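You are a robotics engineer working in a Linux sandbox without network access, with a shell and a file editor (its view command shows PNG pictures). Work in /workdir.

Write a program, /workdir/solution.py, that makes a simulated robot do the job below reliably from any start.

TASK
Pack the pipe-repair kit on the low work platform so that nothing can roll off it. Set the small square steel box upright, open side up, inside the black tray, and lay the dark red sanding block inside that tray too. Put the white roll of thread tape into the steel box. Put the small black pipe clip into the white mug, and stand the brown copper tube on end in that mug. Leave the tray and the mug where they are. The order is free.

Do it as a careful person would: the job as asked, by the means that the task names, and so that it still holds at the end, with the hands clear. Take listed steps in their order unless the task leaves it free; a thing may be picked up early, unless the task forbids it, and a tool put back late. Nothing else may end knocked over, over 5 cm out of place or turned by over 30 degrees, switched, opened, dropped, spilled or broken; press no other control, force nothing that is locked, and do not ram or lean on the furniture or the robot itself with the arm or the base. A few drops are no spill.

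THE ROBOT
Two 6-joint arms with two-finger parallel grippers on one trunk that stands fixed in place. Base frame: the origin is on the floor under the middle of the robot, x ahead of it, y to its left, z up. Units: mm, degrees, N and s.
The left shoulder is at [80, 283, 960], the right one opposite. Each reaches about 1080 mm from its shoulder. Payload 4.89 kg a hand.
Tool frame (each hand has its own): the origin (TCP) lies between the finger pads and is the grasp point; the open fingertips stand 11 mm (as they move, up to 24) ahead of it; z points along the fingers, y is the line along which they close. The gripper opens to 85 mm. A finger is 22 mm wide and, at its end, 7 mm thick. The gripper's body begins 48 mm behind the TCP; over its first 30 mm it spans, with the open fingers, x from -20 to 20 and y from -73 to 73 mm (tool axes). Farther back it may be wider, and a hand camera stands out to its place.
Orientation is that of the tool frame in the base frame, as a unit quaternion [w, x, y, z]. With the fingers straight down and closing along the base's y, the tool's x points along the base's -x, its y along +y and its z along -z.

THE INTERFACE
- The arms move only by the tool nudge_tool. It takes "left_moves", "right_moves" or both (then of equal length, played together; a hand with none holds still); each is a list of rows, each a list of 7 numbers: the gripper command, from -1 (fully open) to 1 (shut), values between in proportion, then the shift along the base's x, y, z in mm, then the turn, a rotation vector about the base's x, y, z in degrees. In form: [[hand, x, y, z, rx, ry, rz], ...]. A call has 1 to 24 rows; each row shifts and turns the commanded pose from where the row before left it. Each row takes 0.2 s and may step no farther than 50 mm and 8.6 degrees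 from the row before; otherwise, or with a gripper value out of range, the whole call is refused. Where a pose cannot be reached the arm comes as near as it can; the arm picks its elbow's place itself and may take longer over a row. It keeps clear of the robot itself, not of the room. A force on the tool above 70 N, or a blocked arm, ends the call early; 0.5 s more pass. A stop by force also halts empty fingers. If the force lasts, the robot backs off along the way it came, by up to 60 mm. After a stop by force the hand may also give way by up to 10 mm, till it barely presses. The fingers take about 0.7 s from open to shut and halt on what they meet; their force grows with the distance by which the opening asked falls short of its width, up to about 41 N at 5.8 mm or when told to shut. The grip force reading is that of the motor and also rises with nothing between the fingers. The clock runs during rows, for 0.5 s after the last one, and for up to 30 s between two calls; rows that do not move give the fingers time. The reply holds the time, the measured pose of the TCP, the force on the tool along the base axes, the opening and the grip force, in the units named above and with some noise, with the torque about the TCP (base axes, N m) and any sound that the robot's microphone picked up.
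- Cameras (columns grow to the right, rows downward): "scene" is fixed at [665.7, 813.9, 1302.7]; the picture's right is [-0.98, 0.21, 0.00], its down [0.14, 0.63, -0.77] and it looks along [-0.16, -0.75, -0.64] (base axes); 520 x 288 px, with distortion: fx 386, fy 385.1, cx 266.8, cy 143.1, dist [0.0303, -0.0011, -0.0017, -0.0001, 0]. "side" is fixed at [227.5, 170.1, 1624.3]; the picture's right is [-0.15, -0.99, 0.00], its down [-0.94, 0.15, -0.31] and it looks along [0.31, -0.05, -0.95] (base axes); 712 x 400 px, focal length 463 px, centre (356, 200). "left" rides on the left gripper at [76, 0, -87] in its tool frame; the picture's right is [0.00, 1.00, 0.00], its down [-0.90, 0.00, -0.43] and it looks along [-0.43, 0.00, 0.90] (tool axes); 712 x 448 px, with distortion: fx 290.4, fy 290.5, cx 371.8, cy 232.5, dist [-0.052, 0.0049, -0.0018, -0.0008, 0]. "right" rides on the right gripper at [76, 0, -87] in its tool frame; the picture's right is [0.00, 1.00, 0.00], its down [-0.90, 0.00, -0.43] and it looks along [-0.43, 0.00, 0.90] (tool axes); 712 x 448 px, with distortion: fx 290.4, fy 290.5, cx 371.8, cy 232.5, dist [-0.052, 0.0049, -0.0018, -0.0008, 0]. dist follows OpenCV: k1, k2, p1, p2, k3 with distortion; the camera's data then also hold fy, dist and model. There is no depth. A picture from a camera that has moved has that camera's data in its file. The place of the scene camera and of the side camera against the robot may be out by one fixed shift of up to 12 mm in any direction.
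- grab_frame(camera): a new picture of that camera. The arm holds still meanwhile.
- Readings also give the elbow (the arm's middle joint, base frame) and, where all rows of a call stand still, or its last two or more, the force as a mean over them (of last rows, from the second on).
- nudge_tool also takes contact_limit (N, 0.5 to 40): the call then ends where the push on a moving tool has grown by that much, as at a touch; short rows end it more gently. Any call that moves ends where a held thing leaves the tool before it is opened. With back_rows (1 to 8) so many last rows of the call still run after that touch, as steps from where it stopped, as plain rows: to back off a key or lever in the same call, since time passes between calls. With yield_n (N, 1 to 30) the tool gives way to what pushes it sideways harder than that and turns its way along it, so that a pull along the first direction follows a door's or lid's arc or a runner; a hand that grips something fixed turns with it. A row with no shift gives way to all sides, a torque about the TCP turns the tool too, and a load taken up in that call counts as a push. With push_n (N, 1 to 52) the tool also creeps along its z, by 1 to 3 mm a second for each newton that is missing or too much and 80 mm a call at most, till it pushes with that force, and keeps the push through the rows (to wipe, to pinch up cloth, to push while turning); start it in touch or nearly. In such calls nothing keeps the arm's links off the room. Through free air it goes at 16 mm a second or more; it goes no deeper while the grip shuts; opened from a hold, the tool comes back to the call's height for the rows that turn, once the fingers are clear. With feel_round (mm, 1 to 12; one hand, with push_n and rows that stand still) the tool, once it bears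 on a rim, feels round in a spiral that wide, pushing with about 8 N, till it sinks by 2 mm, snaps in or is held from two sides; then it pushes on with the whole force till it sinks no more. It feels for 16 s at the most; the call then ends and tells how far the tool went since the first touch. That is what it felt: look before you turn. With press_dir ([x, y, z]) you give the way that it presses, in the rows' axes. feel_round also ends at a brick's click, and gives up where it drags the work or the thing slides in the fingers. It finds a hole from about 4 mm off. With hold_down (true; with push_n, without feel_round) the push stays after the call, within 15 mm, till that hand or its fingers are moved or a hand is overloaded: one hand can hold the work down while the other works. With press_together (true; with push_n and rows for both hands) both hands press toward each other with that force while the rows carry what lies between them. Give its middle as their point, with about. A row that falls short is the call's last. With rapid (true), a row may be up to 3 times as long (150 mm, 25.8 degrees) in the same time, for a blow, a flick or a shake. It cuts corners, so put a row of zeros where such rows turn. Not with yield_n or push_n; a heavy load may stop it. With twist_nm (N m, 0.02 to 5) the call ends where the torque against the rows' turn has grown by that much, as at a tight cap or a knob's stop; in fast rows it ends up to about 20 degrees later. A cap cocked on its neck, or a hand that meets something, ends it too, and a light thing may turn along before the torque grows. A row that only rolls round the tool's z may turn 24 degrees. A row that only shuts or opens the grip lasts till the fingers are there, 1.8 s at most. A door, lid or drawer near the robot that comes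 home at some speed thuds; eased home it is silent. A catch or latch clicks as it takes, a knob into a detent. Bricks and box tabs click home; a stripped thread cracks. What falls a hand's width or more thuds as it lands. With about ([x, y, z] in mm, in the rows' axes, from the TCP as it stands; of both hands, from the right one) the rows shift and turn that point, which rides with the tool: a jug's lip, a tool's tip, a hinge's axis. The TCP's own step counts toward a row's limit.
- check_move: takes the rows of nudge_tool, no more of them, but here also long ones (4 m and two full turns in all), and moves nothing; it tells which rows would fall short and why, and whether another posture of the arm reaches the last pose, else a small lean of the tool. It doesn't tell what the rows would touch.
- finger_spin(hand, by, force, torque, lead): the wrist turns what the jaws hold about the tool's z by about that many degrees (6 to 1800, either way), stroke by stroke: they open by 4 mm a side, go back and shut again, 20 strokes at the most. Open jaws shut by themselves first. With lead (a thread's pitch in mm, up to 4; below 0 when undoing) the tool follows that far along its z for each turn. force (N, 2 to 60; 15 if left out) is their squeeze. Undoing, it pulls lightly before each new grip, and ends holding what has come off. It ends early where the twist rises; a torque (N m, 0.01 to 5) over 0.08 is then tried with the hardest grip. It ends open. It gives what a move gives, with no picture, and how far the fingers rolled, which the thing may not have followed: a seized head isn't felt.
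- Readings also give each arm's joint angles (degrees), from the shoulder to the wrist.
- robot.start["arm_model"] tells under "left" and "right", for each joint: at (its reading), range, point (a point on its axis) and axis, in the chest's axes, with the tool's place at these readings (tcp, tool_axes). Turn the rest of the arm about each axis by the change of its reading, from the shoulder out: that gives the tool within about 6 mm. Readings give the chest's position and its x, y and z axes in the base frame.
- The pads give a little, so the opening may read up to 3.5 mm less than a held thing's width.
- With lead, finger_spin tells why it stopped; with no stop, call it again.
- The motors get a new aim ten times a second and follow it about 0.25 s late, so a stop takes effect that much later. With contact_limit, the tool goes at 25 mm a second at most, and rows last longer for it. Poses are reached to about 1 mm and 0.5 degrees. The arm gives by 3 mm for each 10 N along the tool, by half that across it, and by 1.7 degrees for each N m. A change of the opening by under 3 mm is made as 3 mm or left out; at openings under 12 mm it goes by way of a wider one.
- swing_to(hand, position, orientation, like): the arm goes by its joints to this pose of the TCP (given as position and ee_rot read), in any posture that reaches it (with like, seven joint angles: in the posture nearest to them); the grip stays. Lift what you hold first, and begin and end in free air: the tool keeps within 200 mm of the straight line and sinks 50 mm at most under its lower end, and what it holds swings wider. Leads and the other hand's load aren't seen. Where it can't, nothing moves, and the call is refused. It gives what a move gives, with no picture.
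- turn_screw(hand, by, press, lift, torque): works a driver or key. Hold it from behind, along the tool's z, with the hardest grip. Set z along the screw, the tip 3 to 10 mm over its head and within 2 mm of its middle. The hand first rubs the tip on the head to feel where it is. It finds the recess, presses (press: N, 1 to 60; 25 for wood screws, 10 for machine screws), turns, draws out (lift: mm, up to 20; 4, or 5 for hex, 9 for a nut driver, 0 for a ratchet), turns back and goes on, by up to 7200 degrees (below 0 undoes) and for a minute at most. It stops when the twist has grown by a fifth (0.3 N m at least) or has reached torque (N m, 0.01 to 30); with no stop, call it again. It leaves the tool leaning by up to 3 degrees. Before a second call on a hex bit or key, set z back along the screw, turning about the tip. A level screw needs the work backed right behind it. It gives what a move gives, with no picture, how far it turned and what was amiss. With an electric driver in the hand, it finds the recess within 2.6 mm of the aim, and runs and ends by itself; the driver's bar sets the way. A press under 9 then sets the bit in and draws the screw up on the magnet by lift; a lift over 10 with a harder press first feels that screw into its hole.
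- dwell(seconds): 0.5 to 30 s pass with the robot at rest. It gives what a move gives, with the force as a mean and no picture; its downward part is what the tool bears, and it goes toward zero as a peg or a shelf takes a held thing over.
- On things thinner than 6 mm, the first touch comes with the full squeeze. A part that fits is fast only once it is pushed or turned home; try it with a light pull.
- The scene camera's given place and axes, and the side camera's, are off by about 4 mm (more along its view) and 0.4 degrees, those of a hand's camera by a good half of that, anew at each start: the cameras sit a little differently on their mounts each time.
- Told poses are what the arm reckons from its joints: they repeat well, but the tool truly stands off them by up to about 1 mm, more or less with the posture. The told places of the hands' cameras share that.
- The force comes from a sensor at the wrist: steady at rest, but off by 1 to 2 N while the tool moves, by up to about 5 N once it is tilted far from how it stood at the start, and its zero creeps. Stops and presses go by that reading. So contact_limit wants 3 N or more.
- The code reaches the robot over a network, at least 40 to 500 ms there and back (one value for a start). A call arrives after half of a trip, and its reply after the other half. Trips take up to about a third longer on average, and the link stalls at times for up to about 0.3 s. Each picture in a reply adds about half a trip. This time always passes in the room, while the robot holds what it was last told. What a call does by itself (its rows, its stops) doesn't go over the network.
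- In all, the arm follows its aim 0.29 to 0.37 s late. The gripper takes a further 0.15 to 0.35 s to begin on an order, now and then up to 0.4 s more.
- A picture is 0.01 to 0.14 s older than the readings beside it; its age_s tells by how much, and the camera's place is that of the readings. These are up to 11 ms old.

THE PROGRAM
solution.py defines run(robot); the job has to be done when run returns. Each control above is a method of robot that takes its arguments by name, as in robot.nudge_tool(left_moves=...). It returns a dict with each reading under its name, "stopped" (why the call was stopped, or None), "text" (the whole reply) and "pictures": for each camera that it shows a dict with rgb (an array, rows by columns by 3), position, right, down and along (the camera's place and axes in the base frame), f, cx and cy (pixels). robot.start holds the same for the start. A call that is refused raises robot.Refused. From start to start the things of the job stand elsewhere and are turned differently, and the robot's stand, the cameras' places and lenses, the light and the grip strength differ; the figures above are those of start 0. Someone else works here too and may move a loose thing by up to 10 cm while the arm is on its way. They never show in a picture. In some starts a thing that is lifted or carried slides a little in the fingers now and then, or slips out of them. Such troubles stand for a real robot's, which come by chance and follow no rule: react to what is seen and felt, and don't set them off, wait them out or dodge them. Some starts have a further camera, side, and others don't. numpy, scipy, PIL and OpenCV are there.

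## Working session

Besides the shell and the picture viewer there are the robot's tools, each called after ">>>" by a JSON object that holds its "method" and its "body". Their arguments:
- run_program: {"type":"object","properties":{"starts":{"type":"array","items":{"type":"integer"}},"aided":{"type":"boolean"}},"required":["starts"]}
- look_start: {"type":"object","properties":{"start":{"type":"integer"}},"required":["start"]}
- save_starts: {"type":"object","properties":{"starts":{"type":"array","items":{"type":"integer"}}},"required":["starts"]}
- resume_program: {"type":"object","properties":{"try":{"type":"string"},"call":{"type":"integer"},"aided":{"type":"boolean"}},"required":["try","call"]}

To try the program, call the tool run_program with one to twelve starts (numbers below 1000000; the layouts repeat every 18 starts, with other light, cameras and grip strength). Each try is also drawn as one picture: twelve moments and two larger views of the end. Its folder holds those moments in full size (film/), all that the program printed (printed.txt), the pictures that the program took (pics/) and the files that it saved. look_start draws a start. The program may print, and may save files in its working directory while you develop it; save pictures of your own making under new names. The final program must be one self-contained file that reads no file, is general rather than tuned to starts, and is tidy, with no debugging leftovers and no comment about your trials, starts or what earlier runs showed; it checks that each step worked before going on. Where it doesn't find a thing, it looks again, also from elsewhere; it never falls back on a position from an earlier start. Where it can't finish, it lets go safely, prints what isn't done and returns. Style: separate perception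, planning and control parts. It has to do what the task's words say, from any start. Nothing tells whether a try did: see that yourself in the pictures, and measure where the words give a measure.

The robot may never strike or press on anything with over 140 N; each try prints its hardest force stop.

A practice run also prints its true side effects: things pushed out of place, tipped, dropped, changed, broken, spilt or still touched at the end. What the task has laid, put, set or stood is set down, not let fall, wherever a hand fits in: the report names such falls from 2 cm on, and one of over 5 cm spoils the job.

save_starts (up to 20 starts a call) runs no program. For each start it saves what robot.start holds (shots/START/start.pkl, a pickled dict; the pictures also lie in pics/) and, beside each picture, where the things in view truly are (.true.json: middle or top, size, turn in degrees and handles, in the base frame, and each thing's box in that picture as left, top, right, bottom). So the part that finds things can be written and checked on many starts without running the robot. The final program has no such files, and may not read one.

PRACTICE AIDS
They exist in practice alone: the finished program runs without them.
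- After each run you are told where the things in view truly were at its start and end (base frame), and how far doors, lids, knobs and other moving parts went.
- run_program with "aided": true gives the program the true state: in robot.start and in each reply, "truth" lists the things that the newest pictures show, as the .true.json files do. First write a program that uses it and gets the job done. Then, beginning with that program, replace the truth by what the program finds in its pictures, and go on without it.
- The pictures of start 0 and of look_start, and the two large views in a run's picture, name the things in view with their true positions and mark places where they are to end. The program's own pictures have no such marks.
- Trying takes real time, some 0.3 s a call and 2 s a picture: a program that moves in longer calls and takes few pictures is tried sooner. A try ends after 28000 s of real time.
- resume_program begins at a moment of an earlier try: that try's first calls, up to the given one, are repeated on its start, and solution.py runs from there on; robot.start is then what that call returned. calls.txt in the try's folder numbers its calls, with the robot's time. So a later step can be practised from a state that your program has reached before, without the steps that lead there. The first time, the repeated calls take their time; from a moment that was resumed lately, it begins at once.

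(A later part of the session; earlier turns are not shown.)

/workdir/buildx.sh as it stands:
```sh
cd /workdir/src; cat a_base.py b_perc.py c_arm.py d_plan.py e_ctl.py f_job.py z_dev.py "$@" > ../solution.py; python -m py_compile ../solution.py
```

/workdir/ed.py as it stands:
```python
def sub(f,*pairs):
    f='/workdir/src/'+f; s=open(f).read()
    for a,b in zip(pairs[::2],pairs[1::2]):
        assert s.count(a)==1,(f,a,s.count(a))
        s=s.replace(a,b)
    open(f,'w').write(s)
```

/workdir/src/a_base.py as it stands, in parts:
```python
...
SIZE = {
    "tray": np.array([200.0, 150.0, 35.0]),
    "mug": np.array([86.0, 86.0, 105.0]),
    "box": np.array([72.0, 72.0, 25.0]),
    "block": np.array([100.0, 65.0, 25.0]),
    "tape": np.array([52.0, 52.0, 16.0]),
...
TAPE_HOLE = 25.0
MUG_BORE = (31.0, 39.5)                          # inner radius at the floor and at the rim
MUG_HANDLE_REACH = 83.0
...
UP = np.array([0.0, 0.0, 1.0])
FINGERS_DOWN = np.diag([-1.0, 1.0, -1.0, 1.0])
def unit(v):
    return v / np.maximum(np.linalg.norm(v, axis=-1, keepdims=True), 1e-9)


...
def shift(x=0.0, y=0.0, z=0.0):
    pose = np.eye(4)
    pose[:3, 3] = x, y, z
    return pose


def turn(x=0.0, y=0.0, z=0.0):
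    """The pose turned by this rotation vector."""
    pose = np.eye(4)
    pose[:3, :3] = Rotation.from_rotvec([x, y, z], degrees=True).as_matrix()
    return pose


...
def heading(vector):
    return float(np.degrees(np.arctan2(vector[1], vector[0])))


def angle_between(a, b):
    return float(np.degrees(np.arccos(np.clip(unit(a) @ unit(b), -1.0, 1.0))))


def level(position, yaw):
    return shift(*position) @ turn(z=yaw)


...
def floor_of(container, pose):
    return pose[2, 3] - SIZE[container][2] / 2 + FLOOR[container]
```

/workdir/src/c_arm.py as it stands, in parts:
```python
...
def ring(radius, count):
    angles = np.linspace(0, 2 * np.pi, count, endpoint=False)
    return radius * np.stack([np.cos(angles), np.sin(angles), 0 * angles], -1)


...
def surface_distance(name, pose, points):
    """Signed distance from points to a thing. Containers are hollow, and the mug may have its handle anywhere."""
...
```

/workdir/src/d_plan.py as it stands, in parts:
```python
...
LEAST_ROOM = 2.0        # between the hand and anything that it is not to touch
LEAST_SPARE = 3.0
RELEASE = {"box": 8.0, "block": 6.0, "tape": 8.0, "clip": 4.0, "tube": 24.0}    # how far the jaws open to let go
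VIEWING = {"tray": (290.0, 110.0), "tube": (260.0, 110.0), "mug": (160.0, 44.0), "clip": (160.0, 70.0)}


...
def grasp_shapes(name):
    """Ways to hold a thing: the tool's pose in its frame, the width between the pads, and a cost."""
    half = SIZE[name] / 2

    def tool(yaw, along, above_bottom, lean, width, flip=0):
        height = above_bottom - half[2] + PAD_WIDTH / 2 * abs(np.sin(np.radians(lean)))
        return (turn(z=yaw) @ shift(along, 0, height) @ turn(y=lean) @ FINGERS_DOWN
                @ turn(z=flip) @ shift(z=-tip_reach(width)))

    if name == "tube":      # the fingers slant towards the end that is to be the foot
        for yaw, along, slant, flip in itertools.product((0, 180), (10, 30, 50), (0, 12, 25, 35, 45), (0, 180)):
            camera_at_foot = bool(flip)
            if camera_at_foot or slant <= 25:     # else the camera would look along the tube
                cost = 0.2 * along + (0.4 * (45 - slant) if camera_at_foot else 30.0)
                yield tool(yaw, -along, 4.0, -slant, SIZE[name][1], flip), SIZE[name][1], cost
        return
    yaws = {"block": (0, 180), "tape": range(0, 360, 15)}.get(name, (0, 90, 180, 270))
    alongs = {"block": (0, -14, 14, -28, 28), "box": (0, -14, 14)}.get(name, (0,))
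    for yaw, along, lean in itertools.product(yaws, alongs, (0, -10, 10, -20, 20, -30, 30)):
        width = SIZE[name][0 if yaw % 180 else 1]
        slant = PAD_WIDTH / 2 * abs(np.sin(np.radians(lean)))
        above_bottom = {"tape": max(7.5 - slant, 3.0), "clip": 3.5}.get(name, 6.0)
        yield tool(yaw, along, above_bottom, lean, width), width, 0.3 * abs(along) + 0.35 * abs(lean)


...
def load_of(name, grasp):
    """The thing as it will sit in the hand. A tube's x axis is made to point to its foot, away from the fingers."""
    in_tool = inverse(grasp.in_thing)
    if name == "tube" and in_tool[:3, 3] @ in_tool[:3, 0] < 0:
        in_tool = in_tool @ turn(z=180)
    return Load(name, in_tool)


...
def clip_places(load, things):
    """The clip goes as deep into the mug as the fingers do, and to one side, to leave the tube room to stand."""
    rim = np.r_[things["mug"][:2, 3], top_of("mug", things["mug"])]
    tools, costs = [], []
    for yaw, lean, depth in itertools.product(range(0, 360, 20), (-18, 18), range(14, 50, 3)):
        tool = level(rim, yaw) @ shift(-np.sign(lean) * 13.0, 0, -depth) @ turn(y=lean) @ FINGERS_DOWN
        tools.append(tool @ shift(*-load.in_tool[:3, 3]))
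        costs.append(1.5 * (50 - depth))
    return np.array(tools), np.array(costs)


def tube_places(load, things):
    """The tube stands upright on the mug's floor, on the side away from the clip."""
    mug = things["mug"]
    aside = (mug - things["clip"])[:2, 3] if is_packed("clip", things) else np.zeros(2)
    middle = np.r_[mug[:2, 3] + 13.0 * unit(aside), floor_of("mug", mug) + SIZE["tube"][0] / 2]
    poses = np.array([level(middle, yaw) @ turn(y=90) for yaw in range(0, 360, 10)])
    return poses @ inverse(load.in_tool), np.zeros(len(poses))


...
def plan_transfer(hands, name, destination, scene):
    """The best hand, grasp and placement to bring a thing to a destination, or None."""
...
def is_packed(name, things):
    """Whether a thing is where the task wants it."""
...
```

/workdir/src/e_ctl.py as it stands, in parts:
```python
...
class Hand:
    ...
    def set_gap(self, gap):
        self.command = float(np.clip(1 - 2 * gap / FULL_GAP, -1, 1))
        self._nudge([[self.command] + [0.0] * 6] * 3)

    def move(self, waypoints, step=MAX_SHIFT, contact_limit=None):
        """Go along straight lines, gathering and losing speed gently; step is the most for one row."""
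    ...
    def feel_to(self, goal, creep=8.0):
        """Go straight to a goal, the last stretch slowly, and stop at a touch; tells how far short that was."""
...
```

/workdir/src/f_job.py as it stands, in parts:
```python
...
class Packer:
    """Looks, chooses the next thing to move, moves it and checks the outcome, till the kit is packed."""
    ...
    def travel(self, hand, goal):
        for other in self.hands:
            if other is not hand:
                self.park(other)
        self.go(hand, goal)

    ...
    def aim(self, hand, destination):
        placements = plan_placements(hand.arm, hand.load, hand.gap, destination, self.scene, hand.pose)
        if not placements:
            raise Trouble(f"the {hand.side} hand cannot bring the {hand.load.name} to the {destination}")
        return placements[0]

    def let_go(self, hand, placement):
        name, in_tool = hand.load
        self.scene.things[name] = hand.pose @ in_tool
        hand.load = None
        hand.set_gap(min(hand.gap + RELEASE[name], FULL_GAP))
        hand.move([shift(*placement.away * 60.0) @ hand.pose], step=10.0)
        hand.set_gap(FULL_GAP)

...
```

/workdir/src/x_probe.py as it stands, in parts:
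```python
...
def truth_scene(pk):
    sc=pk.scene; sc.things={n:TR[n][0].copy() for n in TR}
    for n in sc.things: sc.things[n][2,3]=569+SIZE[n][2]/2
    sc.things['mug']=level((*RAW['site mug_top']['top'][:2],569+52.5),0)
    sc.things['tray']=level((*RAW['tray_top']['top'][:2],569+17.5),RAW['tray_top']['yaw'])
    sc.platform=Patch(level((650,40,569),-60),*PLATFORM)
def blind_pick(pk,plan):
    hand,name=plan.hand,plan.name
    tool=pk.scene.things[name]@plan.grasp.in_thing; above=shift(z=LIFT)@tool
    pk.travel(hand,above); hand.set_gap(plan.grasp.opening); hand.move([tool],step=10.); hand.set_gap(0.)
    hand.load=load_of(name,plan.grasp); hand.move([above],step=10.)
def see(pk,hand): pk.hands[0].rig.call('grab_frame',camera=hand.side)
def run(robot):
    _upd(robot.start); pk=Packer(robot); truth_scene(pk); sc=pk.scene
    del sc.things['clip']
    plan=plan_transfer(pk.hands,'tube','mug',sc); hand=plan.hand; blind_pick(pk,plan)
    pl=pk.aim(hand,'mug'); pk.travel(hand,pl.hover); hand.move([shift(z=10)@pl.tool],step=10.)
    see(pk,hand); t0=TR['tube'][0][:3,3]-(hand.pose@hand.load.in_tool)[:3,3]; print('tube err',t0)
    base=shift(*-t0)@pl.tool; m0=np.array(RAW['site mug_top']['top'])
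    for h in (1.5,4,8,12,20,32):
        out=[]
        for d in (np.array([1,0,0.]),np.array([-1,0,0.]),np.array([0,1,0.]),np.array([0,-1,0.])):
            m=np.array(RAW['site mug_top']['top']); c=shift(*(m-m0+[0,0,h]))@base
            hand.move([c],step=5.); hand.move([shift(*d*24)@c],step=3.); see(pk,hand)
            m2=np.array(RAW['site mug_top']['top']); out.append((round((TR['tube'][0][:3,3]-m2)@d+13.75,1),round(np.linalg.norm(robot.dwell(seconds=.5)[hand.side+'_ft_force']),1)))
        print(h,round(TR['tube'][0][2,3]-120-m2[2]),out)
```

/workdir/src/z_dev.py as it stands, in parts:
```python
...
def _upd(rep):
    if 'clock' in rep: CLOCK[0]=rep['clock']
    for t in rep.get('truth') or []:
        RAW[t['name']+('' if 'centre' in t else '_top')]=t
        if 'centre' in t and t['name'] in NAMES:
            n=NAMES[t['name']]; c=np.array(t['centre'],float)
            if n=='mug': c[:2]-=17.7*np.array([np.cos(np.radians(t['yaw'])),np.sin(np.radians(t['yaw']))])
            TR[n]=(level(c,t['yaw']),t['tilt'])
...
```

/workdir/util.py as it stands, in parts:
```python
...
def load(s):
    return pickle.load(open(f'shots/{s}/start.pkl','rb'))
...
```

>>> {"method": "run_program", "body": {"starts": [6], "aided": true}}

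```text
start 6: the program ran to its end; ended at 144 s after 105 calls; force stops 0; side effects: tarnished pipe is still touched; picture: runs/009_start6/film.png
truly, at the start (base frame, mm): steel back box middle [535.0, -36.0, 581.0], turned 35.0 degrees; tray top [638.0, 178.0, 573.0], turned 39.0 degrees; abrasive block middle [715.0, 13.0, 581.0], turned -114.0 degrees; thread tape roll middle [659.0, -178.0, 577.0], turned -45.0 degrees; steel back box top [535.0, -36.0, 572.0], turned 35.0 degrees; 20 mm black clip middle [867.0, -125.0, 575.0], turned -169.0 degrees; site mug top [457.0, 264.0, 575.0], turned -169.0 degrees; tarnished copper pipe middle [763.0, -176.0, 582.0], turned -43.0 degrees; paperwork tray middle [638.0, 178.0, 586.0], turned 39.0 degrees
truly, at the end (base frame, mm): steel back box middle [538.0, -36.0, 584.0], turned 35.0 degrees; tray top [639.0, 175.0, 574.0], turned 38.0 degrees; abrasive block middle [715.0, 10.0, 582.0], turned -115.0 degrees; thread tape roll middle [659.0, -179.0, 580.0], turned -46.0 degrees; steel back box top [538.0, -36.0, 575.0], turned 35.0 degrees; 20 mm black clip middle [864.0, -131.0, 575.0], turned -170.0 degrees; site mug top [447.0, 250.0, 577.0], turned -174.0 degrees; tarnished copper pipe middle [445.0, 233.0, 730.0], turned 53.0 degrees; patterned mug middle [429.0, 248.0, 624.0], turned -174.0 degrees; paperwork tray middle [639.0, 175.0, 587.0], turned 38.0 degrees; hop-up platform middle [615.0, 14.0, 287.0], turned -60.0 degrees
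tube err [0.  0.3 0.5]
1.5 1 [(np.float64(31.8), np.float64(3.3)), (np.float64(27.8), np.float64(2.9)), (np.float64(30.8), np.float64(4.0)), (np.float64(29.8), np.float64(2.6))]
4 5 [(np.float64(32.8), np.float64(3.3)), (np.float64(28.8), np.float64(2.8)), (np.float64(30.8), np.float64(3.0)), (np.float64(29.8), np.float64(3.1))]
8 8 [(np.float64(32.8), np.float64(3.5)), (np.float64(28.8), np.float64(3.6)), (np.float64(31.8), np.float64(3.9)), (np.float64(29.8), np.float64(3.3))]
12 12 [(np.float64(32.8), np.float64(3.5)), (np.float64(29.8), np.float64(3.6)), (np.float64(31.8), np.float64(3.6)), (np.float64(29.8), np.float64(3.2))]
20 20 [(np.float64(32.8), np.float64(3.7)), (np.float64(32.8), np.float64(3.8)), (np.float64(33.8), np.float64(4.0)), (np.float64(29.8), np.float64(3.2))]
32 33 [(np.float64(34.8), np.float64(3.7)), (np.float64(31.8), np.float64(3.0)), (np.float64(33.8), np.float64(3.1)), (np.float64(30.8), np.float64(3.4))]
```

```bash
cd /workdir; python - <<'E'
from ed import sub
sub('a_base.py','MUG_BORE = (31.0, 39.5)','MUG_BORE = (30.0, 39.5)')
sub('d_plan.py','''        yield tool(yaw, along, above_bottom, lean, width), width, 0.3 * abs(along) + 0.35 * abs(lean)
''','''        cost = 0.3 * abs(along) + 0.35 * abs(lean)
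        if name == "clip":      # it is to hang level from leaning fingers, with its shorter side to the mug's wall
            cost = 0.6 * abs(abs(lean) - CLIP_LEAN) + 3.0 * (SIZE[name][0] - width)
        yield tool(yaw, along, above_bottom, lean, width), width, cost
''','''product(range(0, 360, 20), (-18, 18), range(14, 50, 3)):
        tool = level(rim, yaw) @ shift(-np.sign(lean) * 13.0, 0, -depth) @ turn(y=lean) @ FINGERS_DOWN
        tools.append(tool @ shift(*-load.in_tool[:3, 3]))
        costs.append(1.5 * (50 - depth))
''','''product(range(0, 360, 20), (-CLIP_LEAN, CLIP_LEAN), range(14, 50, 3)):
        tool = level(rim, yaw) @ shift(-np.sign(lean) * CLIP_ASIDE, 0, -depth) @ turn(y=lean) @ FINGERS_DOWN
        tools.append(tool @ shift(*-load.in_tool[:3, 3]))
        costs.append(1.5 * (50 - depth) + 0.5 * angle_between((tool @ load.in_tool)[:3, 2], UP))
''','''LEAST_SPARE = 3.0
''','''LEAST_SPARE = 3.0
CLIP_LEAN = 20.0        # of the fingers in the mug: their tips are near its wall, their wide links in its middle
CLIP_ASIDE, TUBE_ASIDE = 12.5, 16.0     # from the mug's axis, on opposite sides
''','''    aside = (mug - things["clip"])[:2, 3] if is_packed("clip", things) else np.zeros(2)
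    middle = np.r_[mug[:2, 3] + 13.0 * unit(aside), floor_of("mug", mug) + SIZE["tube"][0] / 2]
''','''    spots = np.r_[mug[:2, 3], floor_of("mug", mug)] + ring(TUBE_ASIDE, 72)
    room = surface_distance("clip", things["clip"], spots) if is_packed("clip", things) else -spots[:, 0]
    middle = spots[room.argmax()] + UP * SIZE["tube"][0] / 2
''')
s=open('/workdir/src/x_probe.py').read()
s=s[:s.index('def run(robot)')]
open('/workdir/src/x_lib.py','w').write(s)
open('/workdir/src/x_drop.py','w').write('''
def note(*a): pass
def run(robot):
    global CLIP_ASIDE
    _upd(robot.start); pk=Packer(robot); truth_scene(pk); sc=pk.scene
    CLIP_ASIDE=(11.5,13.0,14.5)[int(robot.start['right_position'][0]*10)%3]
    plan=plan_transfer(pk.hands,'clip','mug',sc); hand=plan.hand; blind_pick(pk,plan)
    pl=pk.aim(hand,'mug'); pk.travel(hand,pl.hover); hand.feel_to(pl.tool); see(pk,hand)
    m=np.array(RAW['site mug_top']['top']); c=TR['clip']; print('aside',CLIP_ASIDE,'w',plan.grasp.width,'held',c[0][:3,3]-m,'tilt',c[1],'yaw',round(heading(c[0][:3,0])),end=' ')
    pk.let_go(hand,pl); see(pk,hand); c=TR['clip']; print('-> landed',c[0][:3,3]-m,'tilt',c[1],'yaw',round(heading(c[0][:3,0])),'r %.1f'%np.hypot(*(c[0][:2,3]-m[:2])))
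    sc.things['clip']=c[0]
    plan=plan_transfer(pk.hands,'tube','mug',sc); hand=plan.hand; blind_pick(pk,plan)
    pl=pk.aim(hand,'mug'); pk.travel(hand,pl.hover); short=hand.feel_to(shift(z=-5)@pl.tool,creep=22.); see(pk,hand)
    print('short %.1f'%short,'tube',TR['tube'][0][:3,3]-m,end=' '); pk.let_go(hand,pl); robot.dwell(seconds=2); see(pk,hand)
    print('-> ',TR['tube'][0][:3,3]-m,'clip',TR['clip'][0][:3,3]-m,'mug',np.array(RAW['site mug_top']['top'])-m)
''')
E
./buildx.sh x_lib.py x_drop.py
```

```text
(no output)
```

>>> {"method": "run_program", "body": {"starts": [3,4,6,7,8,10], "aided": true}}

```text
start 3: the program crashed; ended at 42 s after 19 calls; force stops 0; side effects: none; picture: runs/010_start3/film.png
truly, at the start (base frame, mm): steel back box middle [776.0, 68.0, 581.0], turned -122.0 degrees; tray top [651.0, 201.0, 573.0], turned 112.0 degrees; abrasive block middle [813.0, -78.0, 581.0], turned 41.0 degrees; thread tape roll middle [694.0, -142.0, 577.0], turned -45.0 degrees; steel back box top [776.0, 68.0, 572.0], turned -122.0 degrees; 20 mm black clip middle [922.0, -134.0, 575.0], turned 62.0 degrees; site mug top [468.0, 307.0, 575.0], turned -113.0 degrees; tarnished copper pipe middle [800.0, -184.0, 582.0], turned -45.0 degrees; paperwork tray middle [651.0, 201.0, 586.0], turned 112.0 degrees; patterned mug middle [461.0, 290.0, 622.0], turned -113.0 degrees
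truly, at the end (base frame, mm): steel back box middle [776.0, 68.0, 581.0], turned -122.0 degrees; tray top [651.0, 201.0, 573.0], turned 112.0 degrees; abrasive block middle [813.0, -78.0, 581.0], turned 41.0 degrees; thread tape roll middle [694.0, -142.0, 577.0], turned -45.0 degrees; steel back box top [776.0, 68.0, 572.0], turned -122.0 degrees; 20 mm black clip middle [479.0, 308.0, 581.0], turned 102.0 degrees; tarnished copper pipe middle [801.0, -186.0, 582.0], turned -47.0 degrees; hop-up platform middle [658.0, 57.0, 285.0], turned -60.0 degrees; paperwork tray middle [651.0, 201.0, 586.0], turned 112.0 degrees; half-used plaster sack middle [613.0, -152.0, 272.0], turned -41.0 degrees
aside 14.5 w 28.0 held [15.  4. 64.] tilt 0 yaw 110 -> landed [11.  1.  6.] tilt 0 yaw 102 r 11.0
Traceback (most recent call last):
  File "solution.py", line 1535, in run
    plan=plan_transfer(pk.hands,'tube','mug',sc); hand=plan.hand; blind_pick(pk,plan)
                                                                  ~~~~~~~~~~^^^^^^^^^
  File "solution.py", line 1522, in blind_pick
    hand.load=load_of(name,plan.grasp); hand.move([above],step=10.)
                                        ~~~~~~~~~^^^^^^^^^^^^^^^^^^
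  File "solution.py", line 1184, in move
    self._nudge(rows[first:first + self.MAX_ROWS], **options)
    ~~~~~~~~~~~^^^^^^^^^^^^^^^^^^^^^^^^^^^^^^^^^^^^^^^^^^^^^^
  File "solution.py", line 1204, in _nudge
    raise Trouble(stopped)
<run_path>.Trouble: stopped in row 6 (right hand): the held thing left the tool; the commanded pose is now the measured one

start 4: the program ran to its end; ended at 65 s after 28 calls; force stops 0; side effects: none; picture: runs/010_start4/film.png
truly, at the start (base frame, mm): steel back box middle [536.0, -46.0, 581.0], turned 136.0 degrees; tray top [619.0, 104.0, 573.0], turned 133.0 degrees; abrasive block middle [798.0, -70.0, 581.0], turned 57.0 degrees; thread tape roll middle [712.0, -13.0, 577.0], turned -64.0 degrees; steel back box top [536.0, -46.0, 572.0], turned 136.0 degrees; 20 mm black clip middle [819.0, -199.0, 575.0], turned -151.0 degrees; site mug top [484.0, 205.0, 575.0], turned 127.0 degrees; tarnished copper pipe middle [900.0, -198.0, 582.0], turned -44.0 degrees; patterned mug middle [473.0, 220.0, 622.0], turned 127.0 degrees; paperwork tray middle [619.0, 104.0, 586.0], turned 133.0 degrees
truly, at the end (base frame, mm): steel back box middle [536.0, -46.0, 582.0], turned 136.0 degrees; tray top [619.0, 104.0, 573.0], turned 133.0 degrees; abrasive block middle [798.0, -70.0, 581.0], turned 57.0 degrees; thread tape roll middle [712.0, -13.0, 577.0], turned -64.0 degrees; steel back box top [536.0, -46.0, 572.0], turned 136.0 degrees; 20 mm black clip middle [477.0, 196.0, 581.0], turned -124.0 degrees; site mug top [484.0, 205.0, 575.0], turned 127.0 degrees; tarnished copper pipe middle [512.0, 218.0, 704.0], turned 180.0 degrees; patterned mug middle [473.0, 220.0, 622.0], turned 127.0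 degrees; paperwork tray middle [619.0, 104.0, 586.0], turned 133.0 degrees; hop-up platform middle [657.0, -14.0, 285.0], turned -59.0 degrees
aside 11.5 w 28.0 held [-11.   4.  63.] tilt 0 yaw -110 -> landed [-5. -8.  6.] tilt 0 yaw -127 r 9.4
short 17.0 tube [  9.  13. 132.] ->  [ 28.  13. 129.] clip [-7. -9.  6.] mug [0. 0. 0.]

start 6: the program ran to its end; ended at 61 s after 28 calls; force stops 0; side effects: none; picture: runs/010_start6/film.png
truly, at the start (base frame, mm): steel back box middle [535.0, -36.0, 581.0], turned 35.0 degrees; tray top [638.0, 178.0, 573.0], turned 39.0 degrees; abrasive block middle [715.0, 13.0, 581.0], turned -114.0 degrees; thread tape roll middle [659.0, -178.0, 577.0], turned -45.0 degrees; steel back box top [535.0, -36.0, 572.0], turned 35.0 degrees; 20 mm black clip middle [867.0, -125.0, 575.0], turned -169.0 degrees; site mug top [457.0, 264.0, 575.0], turned -169.0 degrees; tarnished copper pipe middle [763.0, -176.0, 582.0], turned -43.0 degrees; paperwork tray middle [638.0, 178.0, 586.0], turned 39.0 degrees
truly, at the end (base frame, mm): steel back box middle [535.0, -36.0, 581.0], turned 35.0 degrees; tray top [638.0, 178.0, 573.0], turned 39.0 degrees; abrasive block middle [715.0, 13.0, 581.0], turned -114.0 degrees; thread tape roll middle [659.0, -178.0, 577.0], turned -45.0 degrees; steel back box top [535.0, -36.0, 572.0], turned 35.0 degrees; 20 mm black clip middle [447.0, 272.0, 581.0], turned -123.0 degrees; site mug top [457.0, 264.0, 575.0], turned -169.0 degrees; tarnished copper pipe middle [485.0, 249.0, 703.0], turned -21.0 degrees; patterned mug middle [439.0, 261.0, 622.0], turned -169.0 degrees; paperwork tray middle [638.0, 178.0, 586.0], turned 39.0 degrees; hop-up platform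 middle [622.0, 21.0, 285.0], turned -60.0 degrees
aside 14.5 w 28.0 held [-11.   9.  63.] tilt 0 yaw -130 -> landed [-5.  5.  6.] tilt 0 yaw -124 r 7.1
short 16.4 tube [ 13.  -9. 132.] ->  [ 28. -15. 128.] clip [-10.   8.   6.] mug [0. 0. 0.]

start 7: the program ran to its end; ended at 72 s after 29 calls; force stops 0; side effects: none; picture: runs/010_start7/film.png
truly, at the start (base frame, mm): steel back box middle [794.0, -81.0, 581.0], turned 130.0 degrees; tray top [636.0, 123.0, 573.0], turned -133.0 degrees; abrasive block middle [757.0, 54.0, 581.0], turned -159.0 degrees; thread tape roll middle [871.0, -141.0, 577.0], turned -125.0 degrees; steel back box top [794.0, -81.0, 572.0], turned 130.0 degrees; 20 mm black clip middle [669.0, -137.0, 575.0], turned -163.0 degrees; site mug top [523.0, 277.0, 575.0], turned 153.0 degrees; tarnished copper pipe middle [800.0, -184.0, 582.0], turned -45.0 degrees; patterned mug middle [507.0, 286.0, 622.0], turned 153.0 degrees
truly, at the end (base frame, mm): steel back box middle [794.0, -81.0, 581.0], turned 130.0 degrees; tray top [636.0, 123.0, 573.0], turned -133.0 degrees; abrasive block middle [757.0, 54.0, 581.0], turned -159.0 degrees; thread tape roll middle [871.0, -141.0, 577.0], turned -125.0 degrees; steel back box top [794.0, -81.0, 572.0], turned 130.0 degrees; 20 mm black clip middle [531.0, 268.0, 581.0], turned -149.0 degrees; site mug top [523.0, 277.0, 575.0], turned 153.0 degrees; tarnished copper pipe middle [499.0, 296.0, 704.0], turned 158.0 degrees; patterned mug middle [507.0, 286.0, 622.0], turned 153.0 degrees; paperwork tray middle [636.0, 123.0, 586.0], turned -133.0 degrees; hop-up platform middle [658.0, 57.0, 285.0], turned -60.0 degrees
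aside 14.5 w 28.0 held [  8. -12.  64.] tilt 0 yaw -150 -> landed [ 8. -7.  6.] tilt 0 yaw -149 r 10.6
short 16.1 tube [ -7.  13. 131.] ->  [-24.  19. 129.] clip [ 8. -9.  6.] mug [0. 0. 0.]

start 8: the program crashed; ended at 44 s after 19 calls; force stops 0; side effects: none; picture: runs/010_start8/film.png
truly, at the start (base frame, mm): steel back box middle [611.0, -117.0, 581.0], turned 137.0 degrees; tray top [625.0, 167.0, 573.0], turned 30.0 degrees; abrasive block middle [705.0, -44.0, 581.0], turned -132.0 degrees; thread tape roll middle [561.0, 10.0, 577.0], turned 149.0 degrees; steel back box top [611.0, -117.0, 572.0], turned 137.0 degrees; 20 mm black clip middle [747.0, -271.0, 575.0], turned -145.0 degrees; site mug top [515.0, 280.0, 575.0], turned 23.0 degrees; tarnished copper pipe middle [851.0, -196.0, 582.0], turned 89.0 degrees; patterned mug middle [533.0, 287.0, 621.0], turned 23.0 degrees; paperwork tray middle [625.0, 167.0, 586.0], turned 30.0 degrees
truly, at the end (base frame, mm): steel back box middle [611.0, -117.0, 581.0], turned 137.0 degrees; tray top [625.0, 167.0, 573.0], turned 30.0 degrees; abrasive block middle [705.0, -44.0, 581.0], turned -132.0 degrees; thread tape roll middle [562.0, 10.0, 577.0], turned 149.0 degrees; steel back box top [611.0, -117.0, 572.0], turned 137.0 degrees; 20 mm black clip middle [507.0, 283.0, 581.0], turned -108.0 degrees; site mug top [515.0, 280.0, 575.0], turned 23.0 degrees; tarnished copper pipe middle [851.0, -196.0, 582.0], turned 89.0 degrees; hop-up platform middle [622.0, 21.0, 285.0], turned -59.0 degrees
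aside 14.5 w 28.0 held [-14.   4.  64.] tilt 0 yaw -110 -> landed [-8.  3.  6.] tilt 0 yaw -108 r 8.5
Traceback (most recent call last):
  File "solution.py", line 1535, in run
    plan=plan_transfer(pk.hands,'tube','mug',sc); hand=plan.hand; blind_pick(pk,plan)
                                                                  ~~~~~~~~~~^^^^^^^^^
  File "solution.py", line 1522, in blind_pick
    hand.load=load_of(name,plan.grasp); hand.move([above],step=10.)
                                        ~~~~~~~~~^^^^^^^^^^^^^^^^^^
  File "solution.py", line 1184, in move
    self._nudge(rows[first:first + self.MAX_ROWS], **options)
    ~~~~~~~~~~~^^^^^^^^^^^^^^^^^^^^^^^^^^^^^^^^^^^^^^^^^^^^^^
  File "solution.py", line 1204, in _nudge
    raise Trouble(stopped)
<run_path>.Trouble: stopped in row 6 (right hand): the held thing left the tool; the commanded pose is now the measured one

start 10: the program ran to its end; ended at 65 s after 29 calls; force stops 0; side effects: none; picture: runs/010_start10/film.png
truly, at the start (base frame, mm): steel back box middle [634.0, -77.0, 581.0], turned 37.0 degrees; tray top [673.0, 203.0, 573.0], turned 29.0 degrees; abrasive block middle [747.0, -10.0, 581.0], turned 147.0 degrees; thread tape roll middle [875.0, -126.0, 577.0], turned 35.0 degrees; steel back box top [634.0, -77.0, 572.0], turned 37.0 degrees; 20 mm black clip middle [830.0, -73.0, 575.0], turned -155.0 degrees; site mug top [530.0, 301.0, 575.0], turned 52.0 degrees; tarnished copper pipe middle [800.0, -184.0, 582.0], turned -45.0 degrees; patterned mug middle [541.0, 316.0, 621.0], turned 52.0 degrees; paperwork tray middle [673.0, 203.0, 586.0], turned 29.0 degrees
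truly, at the end (base frame, mm): steel back box middle [634.0, -77.0, 581.0], turned 37.0 degrees; tray top [673.0, 203.0, 573.0], turned 29.0 degrees; abrasive block middle [747.0, -10.0, 581.0], turned 147.0 degrees; thread tape roll middle [875.0, -126.0, 577.0], turned 35.0 degrees; steel back box top [634.0, -77.0, 572.0], turned 37.0 degrees; 20 mm black clip middle [533.0, 290.0, 581.0], turned -147.0 degrees; site mug top [529.0, 301.0, 575.0], turned 52.0 degrees; tarnished copper pipe middle [512.0, 327.0, 703.0], turned -57.0 degrees; patterned mug middle [541.0, 315.0, 621.0], turned 52.0 degrees; paperwork tray middle [673.0, 203.0, 586.0], turned 29.0 degrees; hop-up platform middle [658.0, 57.0, 285.0], turned -59.0 degrees
aside 13.0 w 28.0 held [  6. -11.  63.] tilt 0 yaw -150 -> landed [ 1. -8.  6.] tilt 0 yaw -146 r 8.1
short 15.3 tube [ -9.  14. 131.] ->  [-18.  26. 128.] clip [  3. -11.   6.] mug [-1.  0.  0.]
```

```bash
cd /workdir; python - <<'E'
s=open('/workdir/src/x_lib.py').read()
s=s.replace("""    pk.travel(hand,above); hand.set_gap(plan.grasp.opening); hand.move([tool],step=10.); hand.set_gap(0.)
    hand.load=load_of(name,plan.grasp); hand.move([above],step=10.)
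""","""    pk.travel(hand,above); hand.set_gap(plan.grasp.opening); hand.move([tool],step=10.); hand.set_gap(0.)
    hand.load=load_of(name,plan.grasp)
    try: hand.move([above],step=10.)
    except Trouble:
        hand.load=None; hand.set_gap(85); see(pk,hand); print('SLIP',name,end=' ')
        pk.scene.things[name]=level((*TR[name][0][:2,3],569+SIZE[name][2]/2),heading(TR[name][0][:3,0])); blind_pick(pk,plan_transfer([hand],name,'mug',pk.scene))
""")
open('/workdir/src/x_lib.py','w').write(s)
open('/workdir/src/x_drop.py','w').write('''
def note(*a): pass
def run(robot):
    global CLIP_ASIDE
    _upd(robot.start); pk=Packer(robot); truth_scene(pk); sc=pk.scene
    CLIP_ASIDE=12.5; RELEASE['clip']=9.
    plan=plan_transfer(pk.hands,'clip','mug',sc); hand=plan.hand; blind_pick(pk,plan)
    pl=pk.aim(hand,'mug'); pk.travel(hand,pl.hover); hand.feel_to(pl.tool); see(pk,hand)
    m=np.array(RAW['site mug_top']['top']); c=TR['clip']; print('gap',hand.gap,'held',c[0][:3,3]-m,'yaw',round(heading(c[0][:3,0])),end=' ')
    pk.let_go(hand,pl); see(pk,hand); c=TR['clip']; print('-> landed',c[0][:3,3]-m,'yaw',round(heading(c[0][:3,0])),'r %.1f'%np.hypot(*(c[0][:2,3]-m[:2])))
    sc.things['clip']=c[0]
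    plan=plan_transfer(pk.hands,'tube','mug',sc); hand=plan.hand; blind_pick(pk,plan)
    pl=pk.aim(hand,'mug'); pk.travel(hand,pl.hover); short=hand.feel_to(shift(z=-5)@pl.tool,creep=22.); see(pk,hand)
    d=unit((sc.things['mug']-pl.tool@hand.load.in_tool)[:3,3]*[1,1,0])
    F=lambda: np.array(hand.rig.readings[hand.side+'_ft_force'])
    for k in range(2):
        print('short %.1f'%short,'tube',TR['tube'][0][:3,3]-m,'F',F(),end=' ')
        if short<11: break
        p=shift(z=-0.7)@hand.pose; hand.move([p],step=2.); print('F',F(),end=' '); hand.move([shift(*d*14)@p],step=2.); see(pk,hand); print('F',F(),'dragged',TR['clip'][0][:3,3]-m)
        hand.move([shift(z=4)@hand.pose,shift(z=16)@pl.tool],step=4.); short=hand.feel_to(shift(z=-5)@pl.tool,creep=22.); see(pk,hand)
    pk.let_go(hand,pl); robot.dwell(seconds=2); see(pk,hand)
    print('-> ',TR['tube'][0][:3,3]-m,'clip',TR['clip'][0][:3,3]-m,'mug',np.array(RAW['site mug_top']['top'])-m)
''')
E
./buildx.sh x_lib.py x_drop.py
```

```text
(no output)
```

>>> {"method": "run_program", "body": {"starts": [4,6,8,10], "aided": true}}

```text
start 4: the program ran to its end; ended at 81 s after 40 calls; force stops 0; side effects: none; picture: runs/011_start4/film.png
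truly, at the start (base frame, mm): steel back box middle [536.0, -46.0, 581.0], turned 136.0 degrees; tray top [619.0, 104.0, 573.0], turned 133.0 degrees; abrasive block middle [798.0, -70.0, 581.0], turned 57.0 degrees; thread tape roll middle [712.0, -13.0, 577.0], turned -64.0 degrees; steel back box top [536.0, -46.0, 572.0], turned 136.0 degrees; 20 mm black clip middle [819.0, -199.0, 575.0], turned -151.0 degrees; site mug top [484.0, 205.0, 575.0], turned 127.0 degrees; tarnished copper pipe middle [900.0, -198.0, 582.0], turned -44.0 degrees; patterned mug middle [473.0, 220.0, 622.0], turned 127.0 degrees; paperwork tray middle [619.0, 104.0, 586.0], turned 133.0 degrees
truly, at the end (base frame, mm): steel back box middle [536.0, -46.0, 582.0], turned 136.0 degrees; tray top [619.0, 104.0, 573.0], turned 133.0 degrees; abrasive block middle [798.0, -70.0, 581.0], turned 57.0 degrees; thread tape roll middle [712.0, -13.0, 577.0], turned -64.0 degrees; steel back box top [536.0, -46.0, 572.0], turned 136.0 degrees; 20 mm black clip middle [477.0, 195.0, 581.0], turned -125.0 degrees; site mug top [484.0, 205.0, 575.0], turned 127.0 degrees; tarnished copper pipe middle [514.0, 214.0, 704.0], turned 168.0 degrees; patterned mug middle [473.0, 220.0, 622.0], turned 127.0 degrees; paperwork tray middle [619.0, 104.0, 586.0], turned 133.0 degrees; hop-up platform middle [658.0, -14.0, 285.0], turned -59.0 degrees
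gap 25.9 held [ -7. -12.  65.] yaw -120 -> landed [-4. -4.  6.] yaw -125 r 5.7
short 16.2 tube [  9.  13. 132.] F [0.4 0.3 1. ] F [0.9 0.3 1. ] F [2.1 1.3 2.5] dragged [-5. -6.  6.]
short 16.4 tube [  9.  13. 132.] F [0.7 0.2 1. ] F [1.  0.3 0.9] F [0.8 1.3 2.9] dragged [-6. -9.  6.]
->  [ 30.   9. 129.] clip [ -7. -10.   6.] mug [0. 0. 0.]

start 6: the program ran to its end; ended at 76 s after 40 calls; force stops 0; side effects: none; picture: runs/011_start6/film.png
truly, at the start (base frame, mm): steel back box middle [535.0, -36.0, 581.0], turned 35.0 degrees; tray top [638.0, 178.0, 573.0], turned 39.0 degrees; abrasive block middle [715.0, 13.0, 581.0], turned -114.0 degrees; thread tape roll middle [659.0, -178.0, 577.0], turned -45.0 degrees; steel back box top [535.0, -36.0, 572.0], turned 35.0 degrees; 20 mm black clip middle [867.0, -125.0, 575.0], turned -169.0 degrees; site mug top [457.0, 264.0, 575.0], turned -169.0 degrees; tarnished copper pipe middle [763.0, -176.0, 582.0], turned -43.0 degrees; paperwork tray middle [638.0, 178.0, 586.0], turned 39.0 degrees
truly, at the end (base frame, mm): steel back box middle [535.0, -36.0, 582.0], turned 35.0 degrees; tray top [637.0, 177.0, 573.0], turned 38.0 degrees; abrasive block middle [714.0, 13.0, 581.0], turned -114.0 degrees; thread tape roll middle [658.0, -178.0, 577.0], turned -45.0 degrees; steel back box top [535.0, -36.0, 573.0], turned 35.0 degrees; 20 mm black clip middle [467.0, 272.0, 581.0], turned -144.0 degrees; site mug top [457.0, 264.0, 575.0], turned -169.0 degrees; tarnished copper pipe middle [445.0, 255.0, 695.0], turned 27.0 degrees; patterned mug middle [439.0, 261.0, 622.0], turned -169.0 degrees; paperwork tray middle [637.0, 177.0, 586.0], turned 38.0 degrees; hop-up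 platform middle [621.0, 20.0, 285.0], turned -60.0 degrees
gap 26.1 held [10.  9. 63.] yaw -140 -> landed [8. 5. 6.] yaw -147 r 9.4
short 16.2 tube [-14.  -9. 131.] F [-0.6  0.1 -1. ] F [-0.7  0.3 -1.3] F [-2.5 -0.7  3.3] dragged [10.  6.  5.]
short 16.4 tube [-13.  -9. 132.] F [-0.4 -0.5 -0.3] F [-0.1 -0.4 -0.6] F [-2.8 -0.7  3.8] dragged [10.  6.  5.]
->  [-12.  -9. 120.] clip [10.  8.  6.] mug [0. 0. 0.]

start 8: the program ran to its end; ended at 81 s after 40 calls; force stops 0; side effects: none; picture: runs/011_start8/film.png
truly, at the start (base frame, mm): steel back box middle [611.0, -117.0, 581.0], turned 137.0 degrees; tray top [625.0, 167.0, 573.0], turned 30.0 degrees; abrasive block middle [705.0, -44.0, 581.0], turned -132.0 degrees; thread tape roll middle [561.0, 10.0, 577.0], turned 149.0 degrees; steel back box top [611.0, -117.0, 572.0], turned 137.0 degrees; 20 mm black clip middle [747.0, -271.0, 575.0], turned -145.0 degrees; site mug top [515.0, 280.0, 575.0], turned 23.0 degrees; tarnished copper pipe middle [851.0, -196.0, 582.0], turned 89.0 degrees; patterned mug middle [533.0, 287.0, 621.0], turned 23.0 degrees; paperwork tray middle [625.0, 167.0, 586.0], turned 30.0 degrees
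truly, at the end (base frame, mm): steel back box middle [611.0, -117.0, 582.0], turned 137.0 degrees; tray top [624.0, 166.0, 573.0], turned 30.0 degrees; abrasive block middle [704.0, -45.0, 582.0], turned -132.0 degrees; thread tape roll middle [561.0, 10.0, 577.0], turned 149.0 degrees; steel back box top [611.0, -117.0, 573.0], turned 137.0 degrees; 20 mm black clip middle [515.0, 290.0, 581.0], turned -92.0 degrees; site mug top [514.0, 279.0, 575.0], turned 23.0 degrees; tarnished copper pipe middle [519.0, 249.0, 704.0], turned 92.0 degrees; patterned mug middle [531.0, 286.0, 622.0], turned 23.0 degrees; paperwork tray middle [624.0, 166.0, 586.0], turned 30.0 degrees
gap 25.9 held [ 3. 11. 63.] yaw -100 -> landed [0. 5. 6.] yaw -94 r 5.0
short 16.5 tube [  3. -16. 132.] F [1.3 0.1 2.4] F [1.4 0.2 2.3] F [ 1.1 -2.   5.1] dragged [-1.  7.  6.]
short 16.2 tube [  2. -16. 132.] F [ 1.  -0.2  2.6] F [ 1.4 -0.3  2.4] F [ 1.2 -2.1  5.1] dragged [ 0. 11.  6.]
->  [  4. -31. 129.] clip [ 0. 10.  6.] mug [-1. -1.  0.]

start 10: the program ran to its end; ended at 75 s after 40 calls; force stops 0; side effects: none; picture: runs/011_start10/film.png
truly, at the start (base frame, mm): steel back box middle [634.0, -77.0, 581.0], turned 37.0 degrees; tray top [673.0, 203.0, 573.0], turned 29.0 degrees; abrasive block middle [747.0, -10.0, 581.0], turned 147.0 degrees; thread tape roll middle [875.0, -126.0, 577.0], turned 35.0 degrees; steel back box top [634.0, -77.0, 572.0], turned 37.0 degrees; 20 mm black clip middle [830.0, -73.0, 575.0], turned -155.0 degrees; site mug top [530.0, 301.0, 575.0], turned 52.0 degrees; tarnished copper pipe middle [800.0, -184.0, 582.0], turned -45.0 degrees; patterned mug middle [541.0, 316.0, 621.0], turned 52.0 degrees; paperwork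 tray middle [673.0, 203.0, 586.0], turned 29.0 degrees
truly, at the end (base frame, mm): steel back box middle [634.0, -77.0, 581.0], turned 37.0 degrees; tray top [673.0, 203.0, 573.0], turned 29.0 degrees; abrasive block middle [747.0, -10.0, 581.0], turned 147.0 degrees; thread tape roll middle [875.0, -126.0, 577.0], turned 35.0 degrees; steel back box top [634.0, -77.0, 572.0], turned 37.0 degrees; 20 mm black clip middle [538.0, 308.0, 581.0], turned -127.0 degrees; site mug top [530.0, 301.0, 575.0], turned 52.0 degrees; tarnished copper pipe middle [521.0, 273.0, 705.0], turned 91.0 degrees; patterned mug middle [541.0, 316.0, 621.0], turned 52.0 degrees; paperwork tray middle [673.0, 203.0, 586.0], turned 29.0 degrees; hop-up platform middle [658.0, 57.0, 285.0], turned -59.0 degrees
gap 25.9 held [ 7. 11. 64.] yaw -120 -> landed [7. 3. 6.] yaw -128 r 7.6
short 15.9 tube [-11. -11. 131.] F [ 1.  -1.1  1.3] F [ 1.1 -1.3  0.7] F [ 0.1 -2.4  2.7] dragged [8. 5. 5.]
short 16.1 tube [-11. -11. 131.] F [ 1.  -1.   1.1] F [ 0.9 -1.2  0.9] F [ 0.  -2.7  3.4] dragged [8. 6. 5.]
->  [ -9. -28. 130.] clip [8. 7. 6.] mug [0. 0. 0.]
```

```bash
cd /workdir; python - <<'E'
from ed import sub
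sub('d_plan.py','''            cost = 0.6 * abs(abs(lean) - CLIP_LEAN) + 3.0 * (SIZE[name][0] - width)
''','''            cost = 0.6 * abs(abs(lean) - CLIP_LEAN) + 3.0 * (SIZE[name][0] - width)
            along = -CLIP_ALONG * lean / CLIP_LEAN
''','CLIP_LEAN = 20.0 ','CLIP_ALONG = 5.0\nCLIP_LEAN = 20.0 ')
sub('x_drop.py',"CLIP_ASIDE=12.5; RELEASE['clip']=9.","global CLIP_ALONG,TUBE_ASIDE; TUBE_ASIDE=17.5; CLIP_ASIDE=11.5; RELEASE['clip']=9.; CLIP_ALONG=(5.,8.)[int(robot.start['right_position'][0]*10)%2]; print('along',CLIP_ALONG,end=' ')",
"p=shift(z=-0.7)@hand.pose","p=shift(z=-2.0)@hand.pose","hand.move([shift(*d*14)@p],step=2.)","hand.move([shift(*d*26)@p],step=2.5)")
E
./buildx.sh x_lib.py x_drop.py
```

```text
(no output)
```

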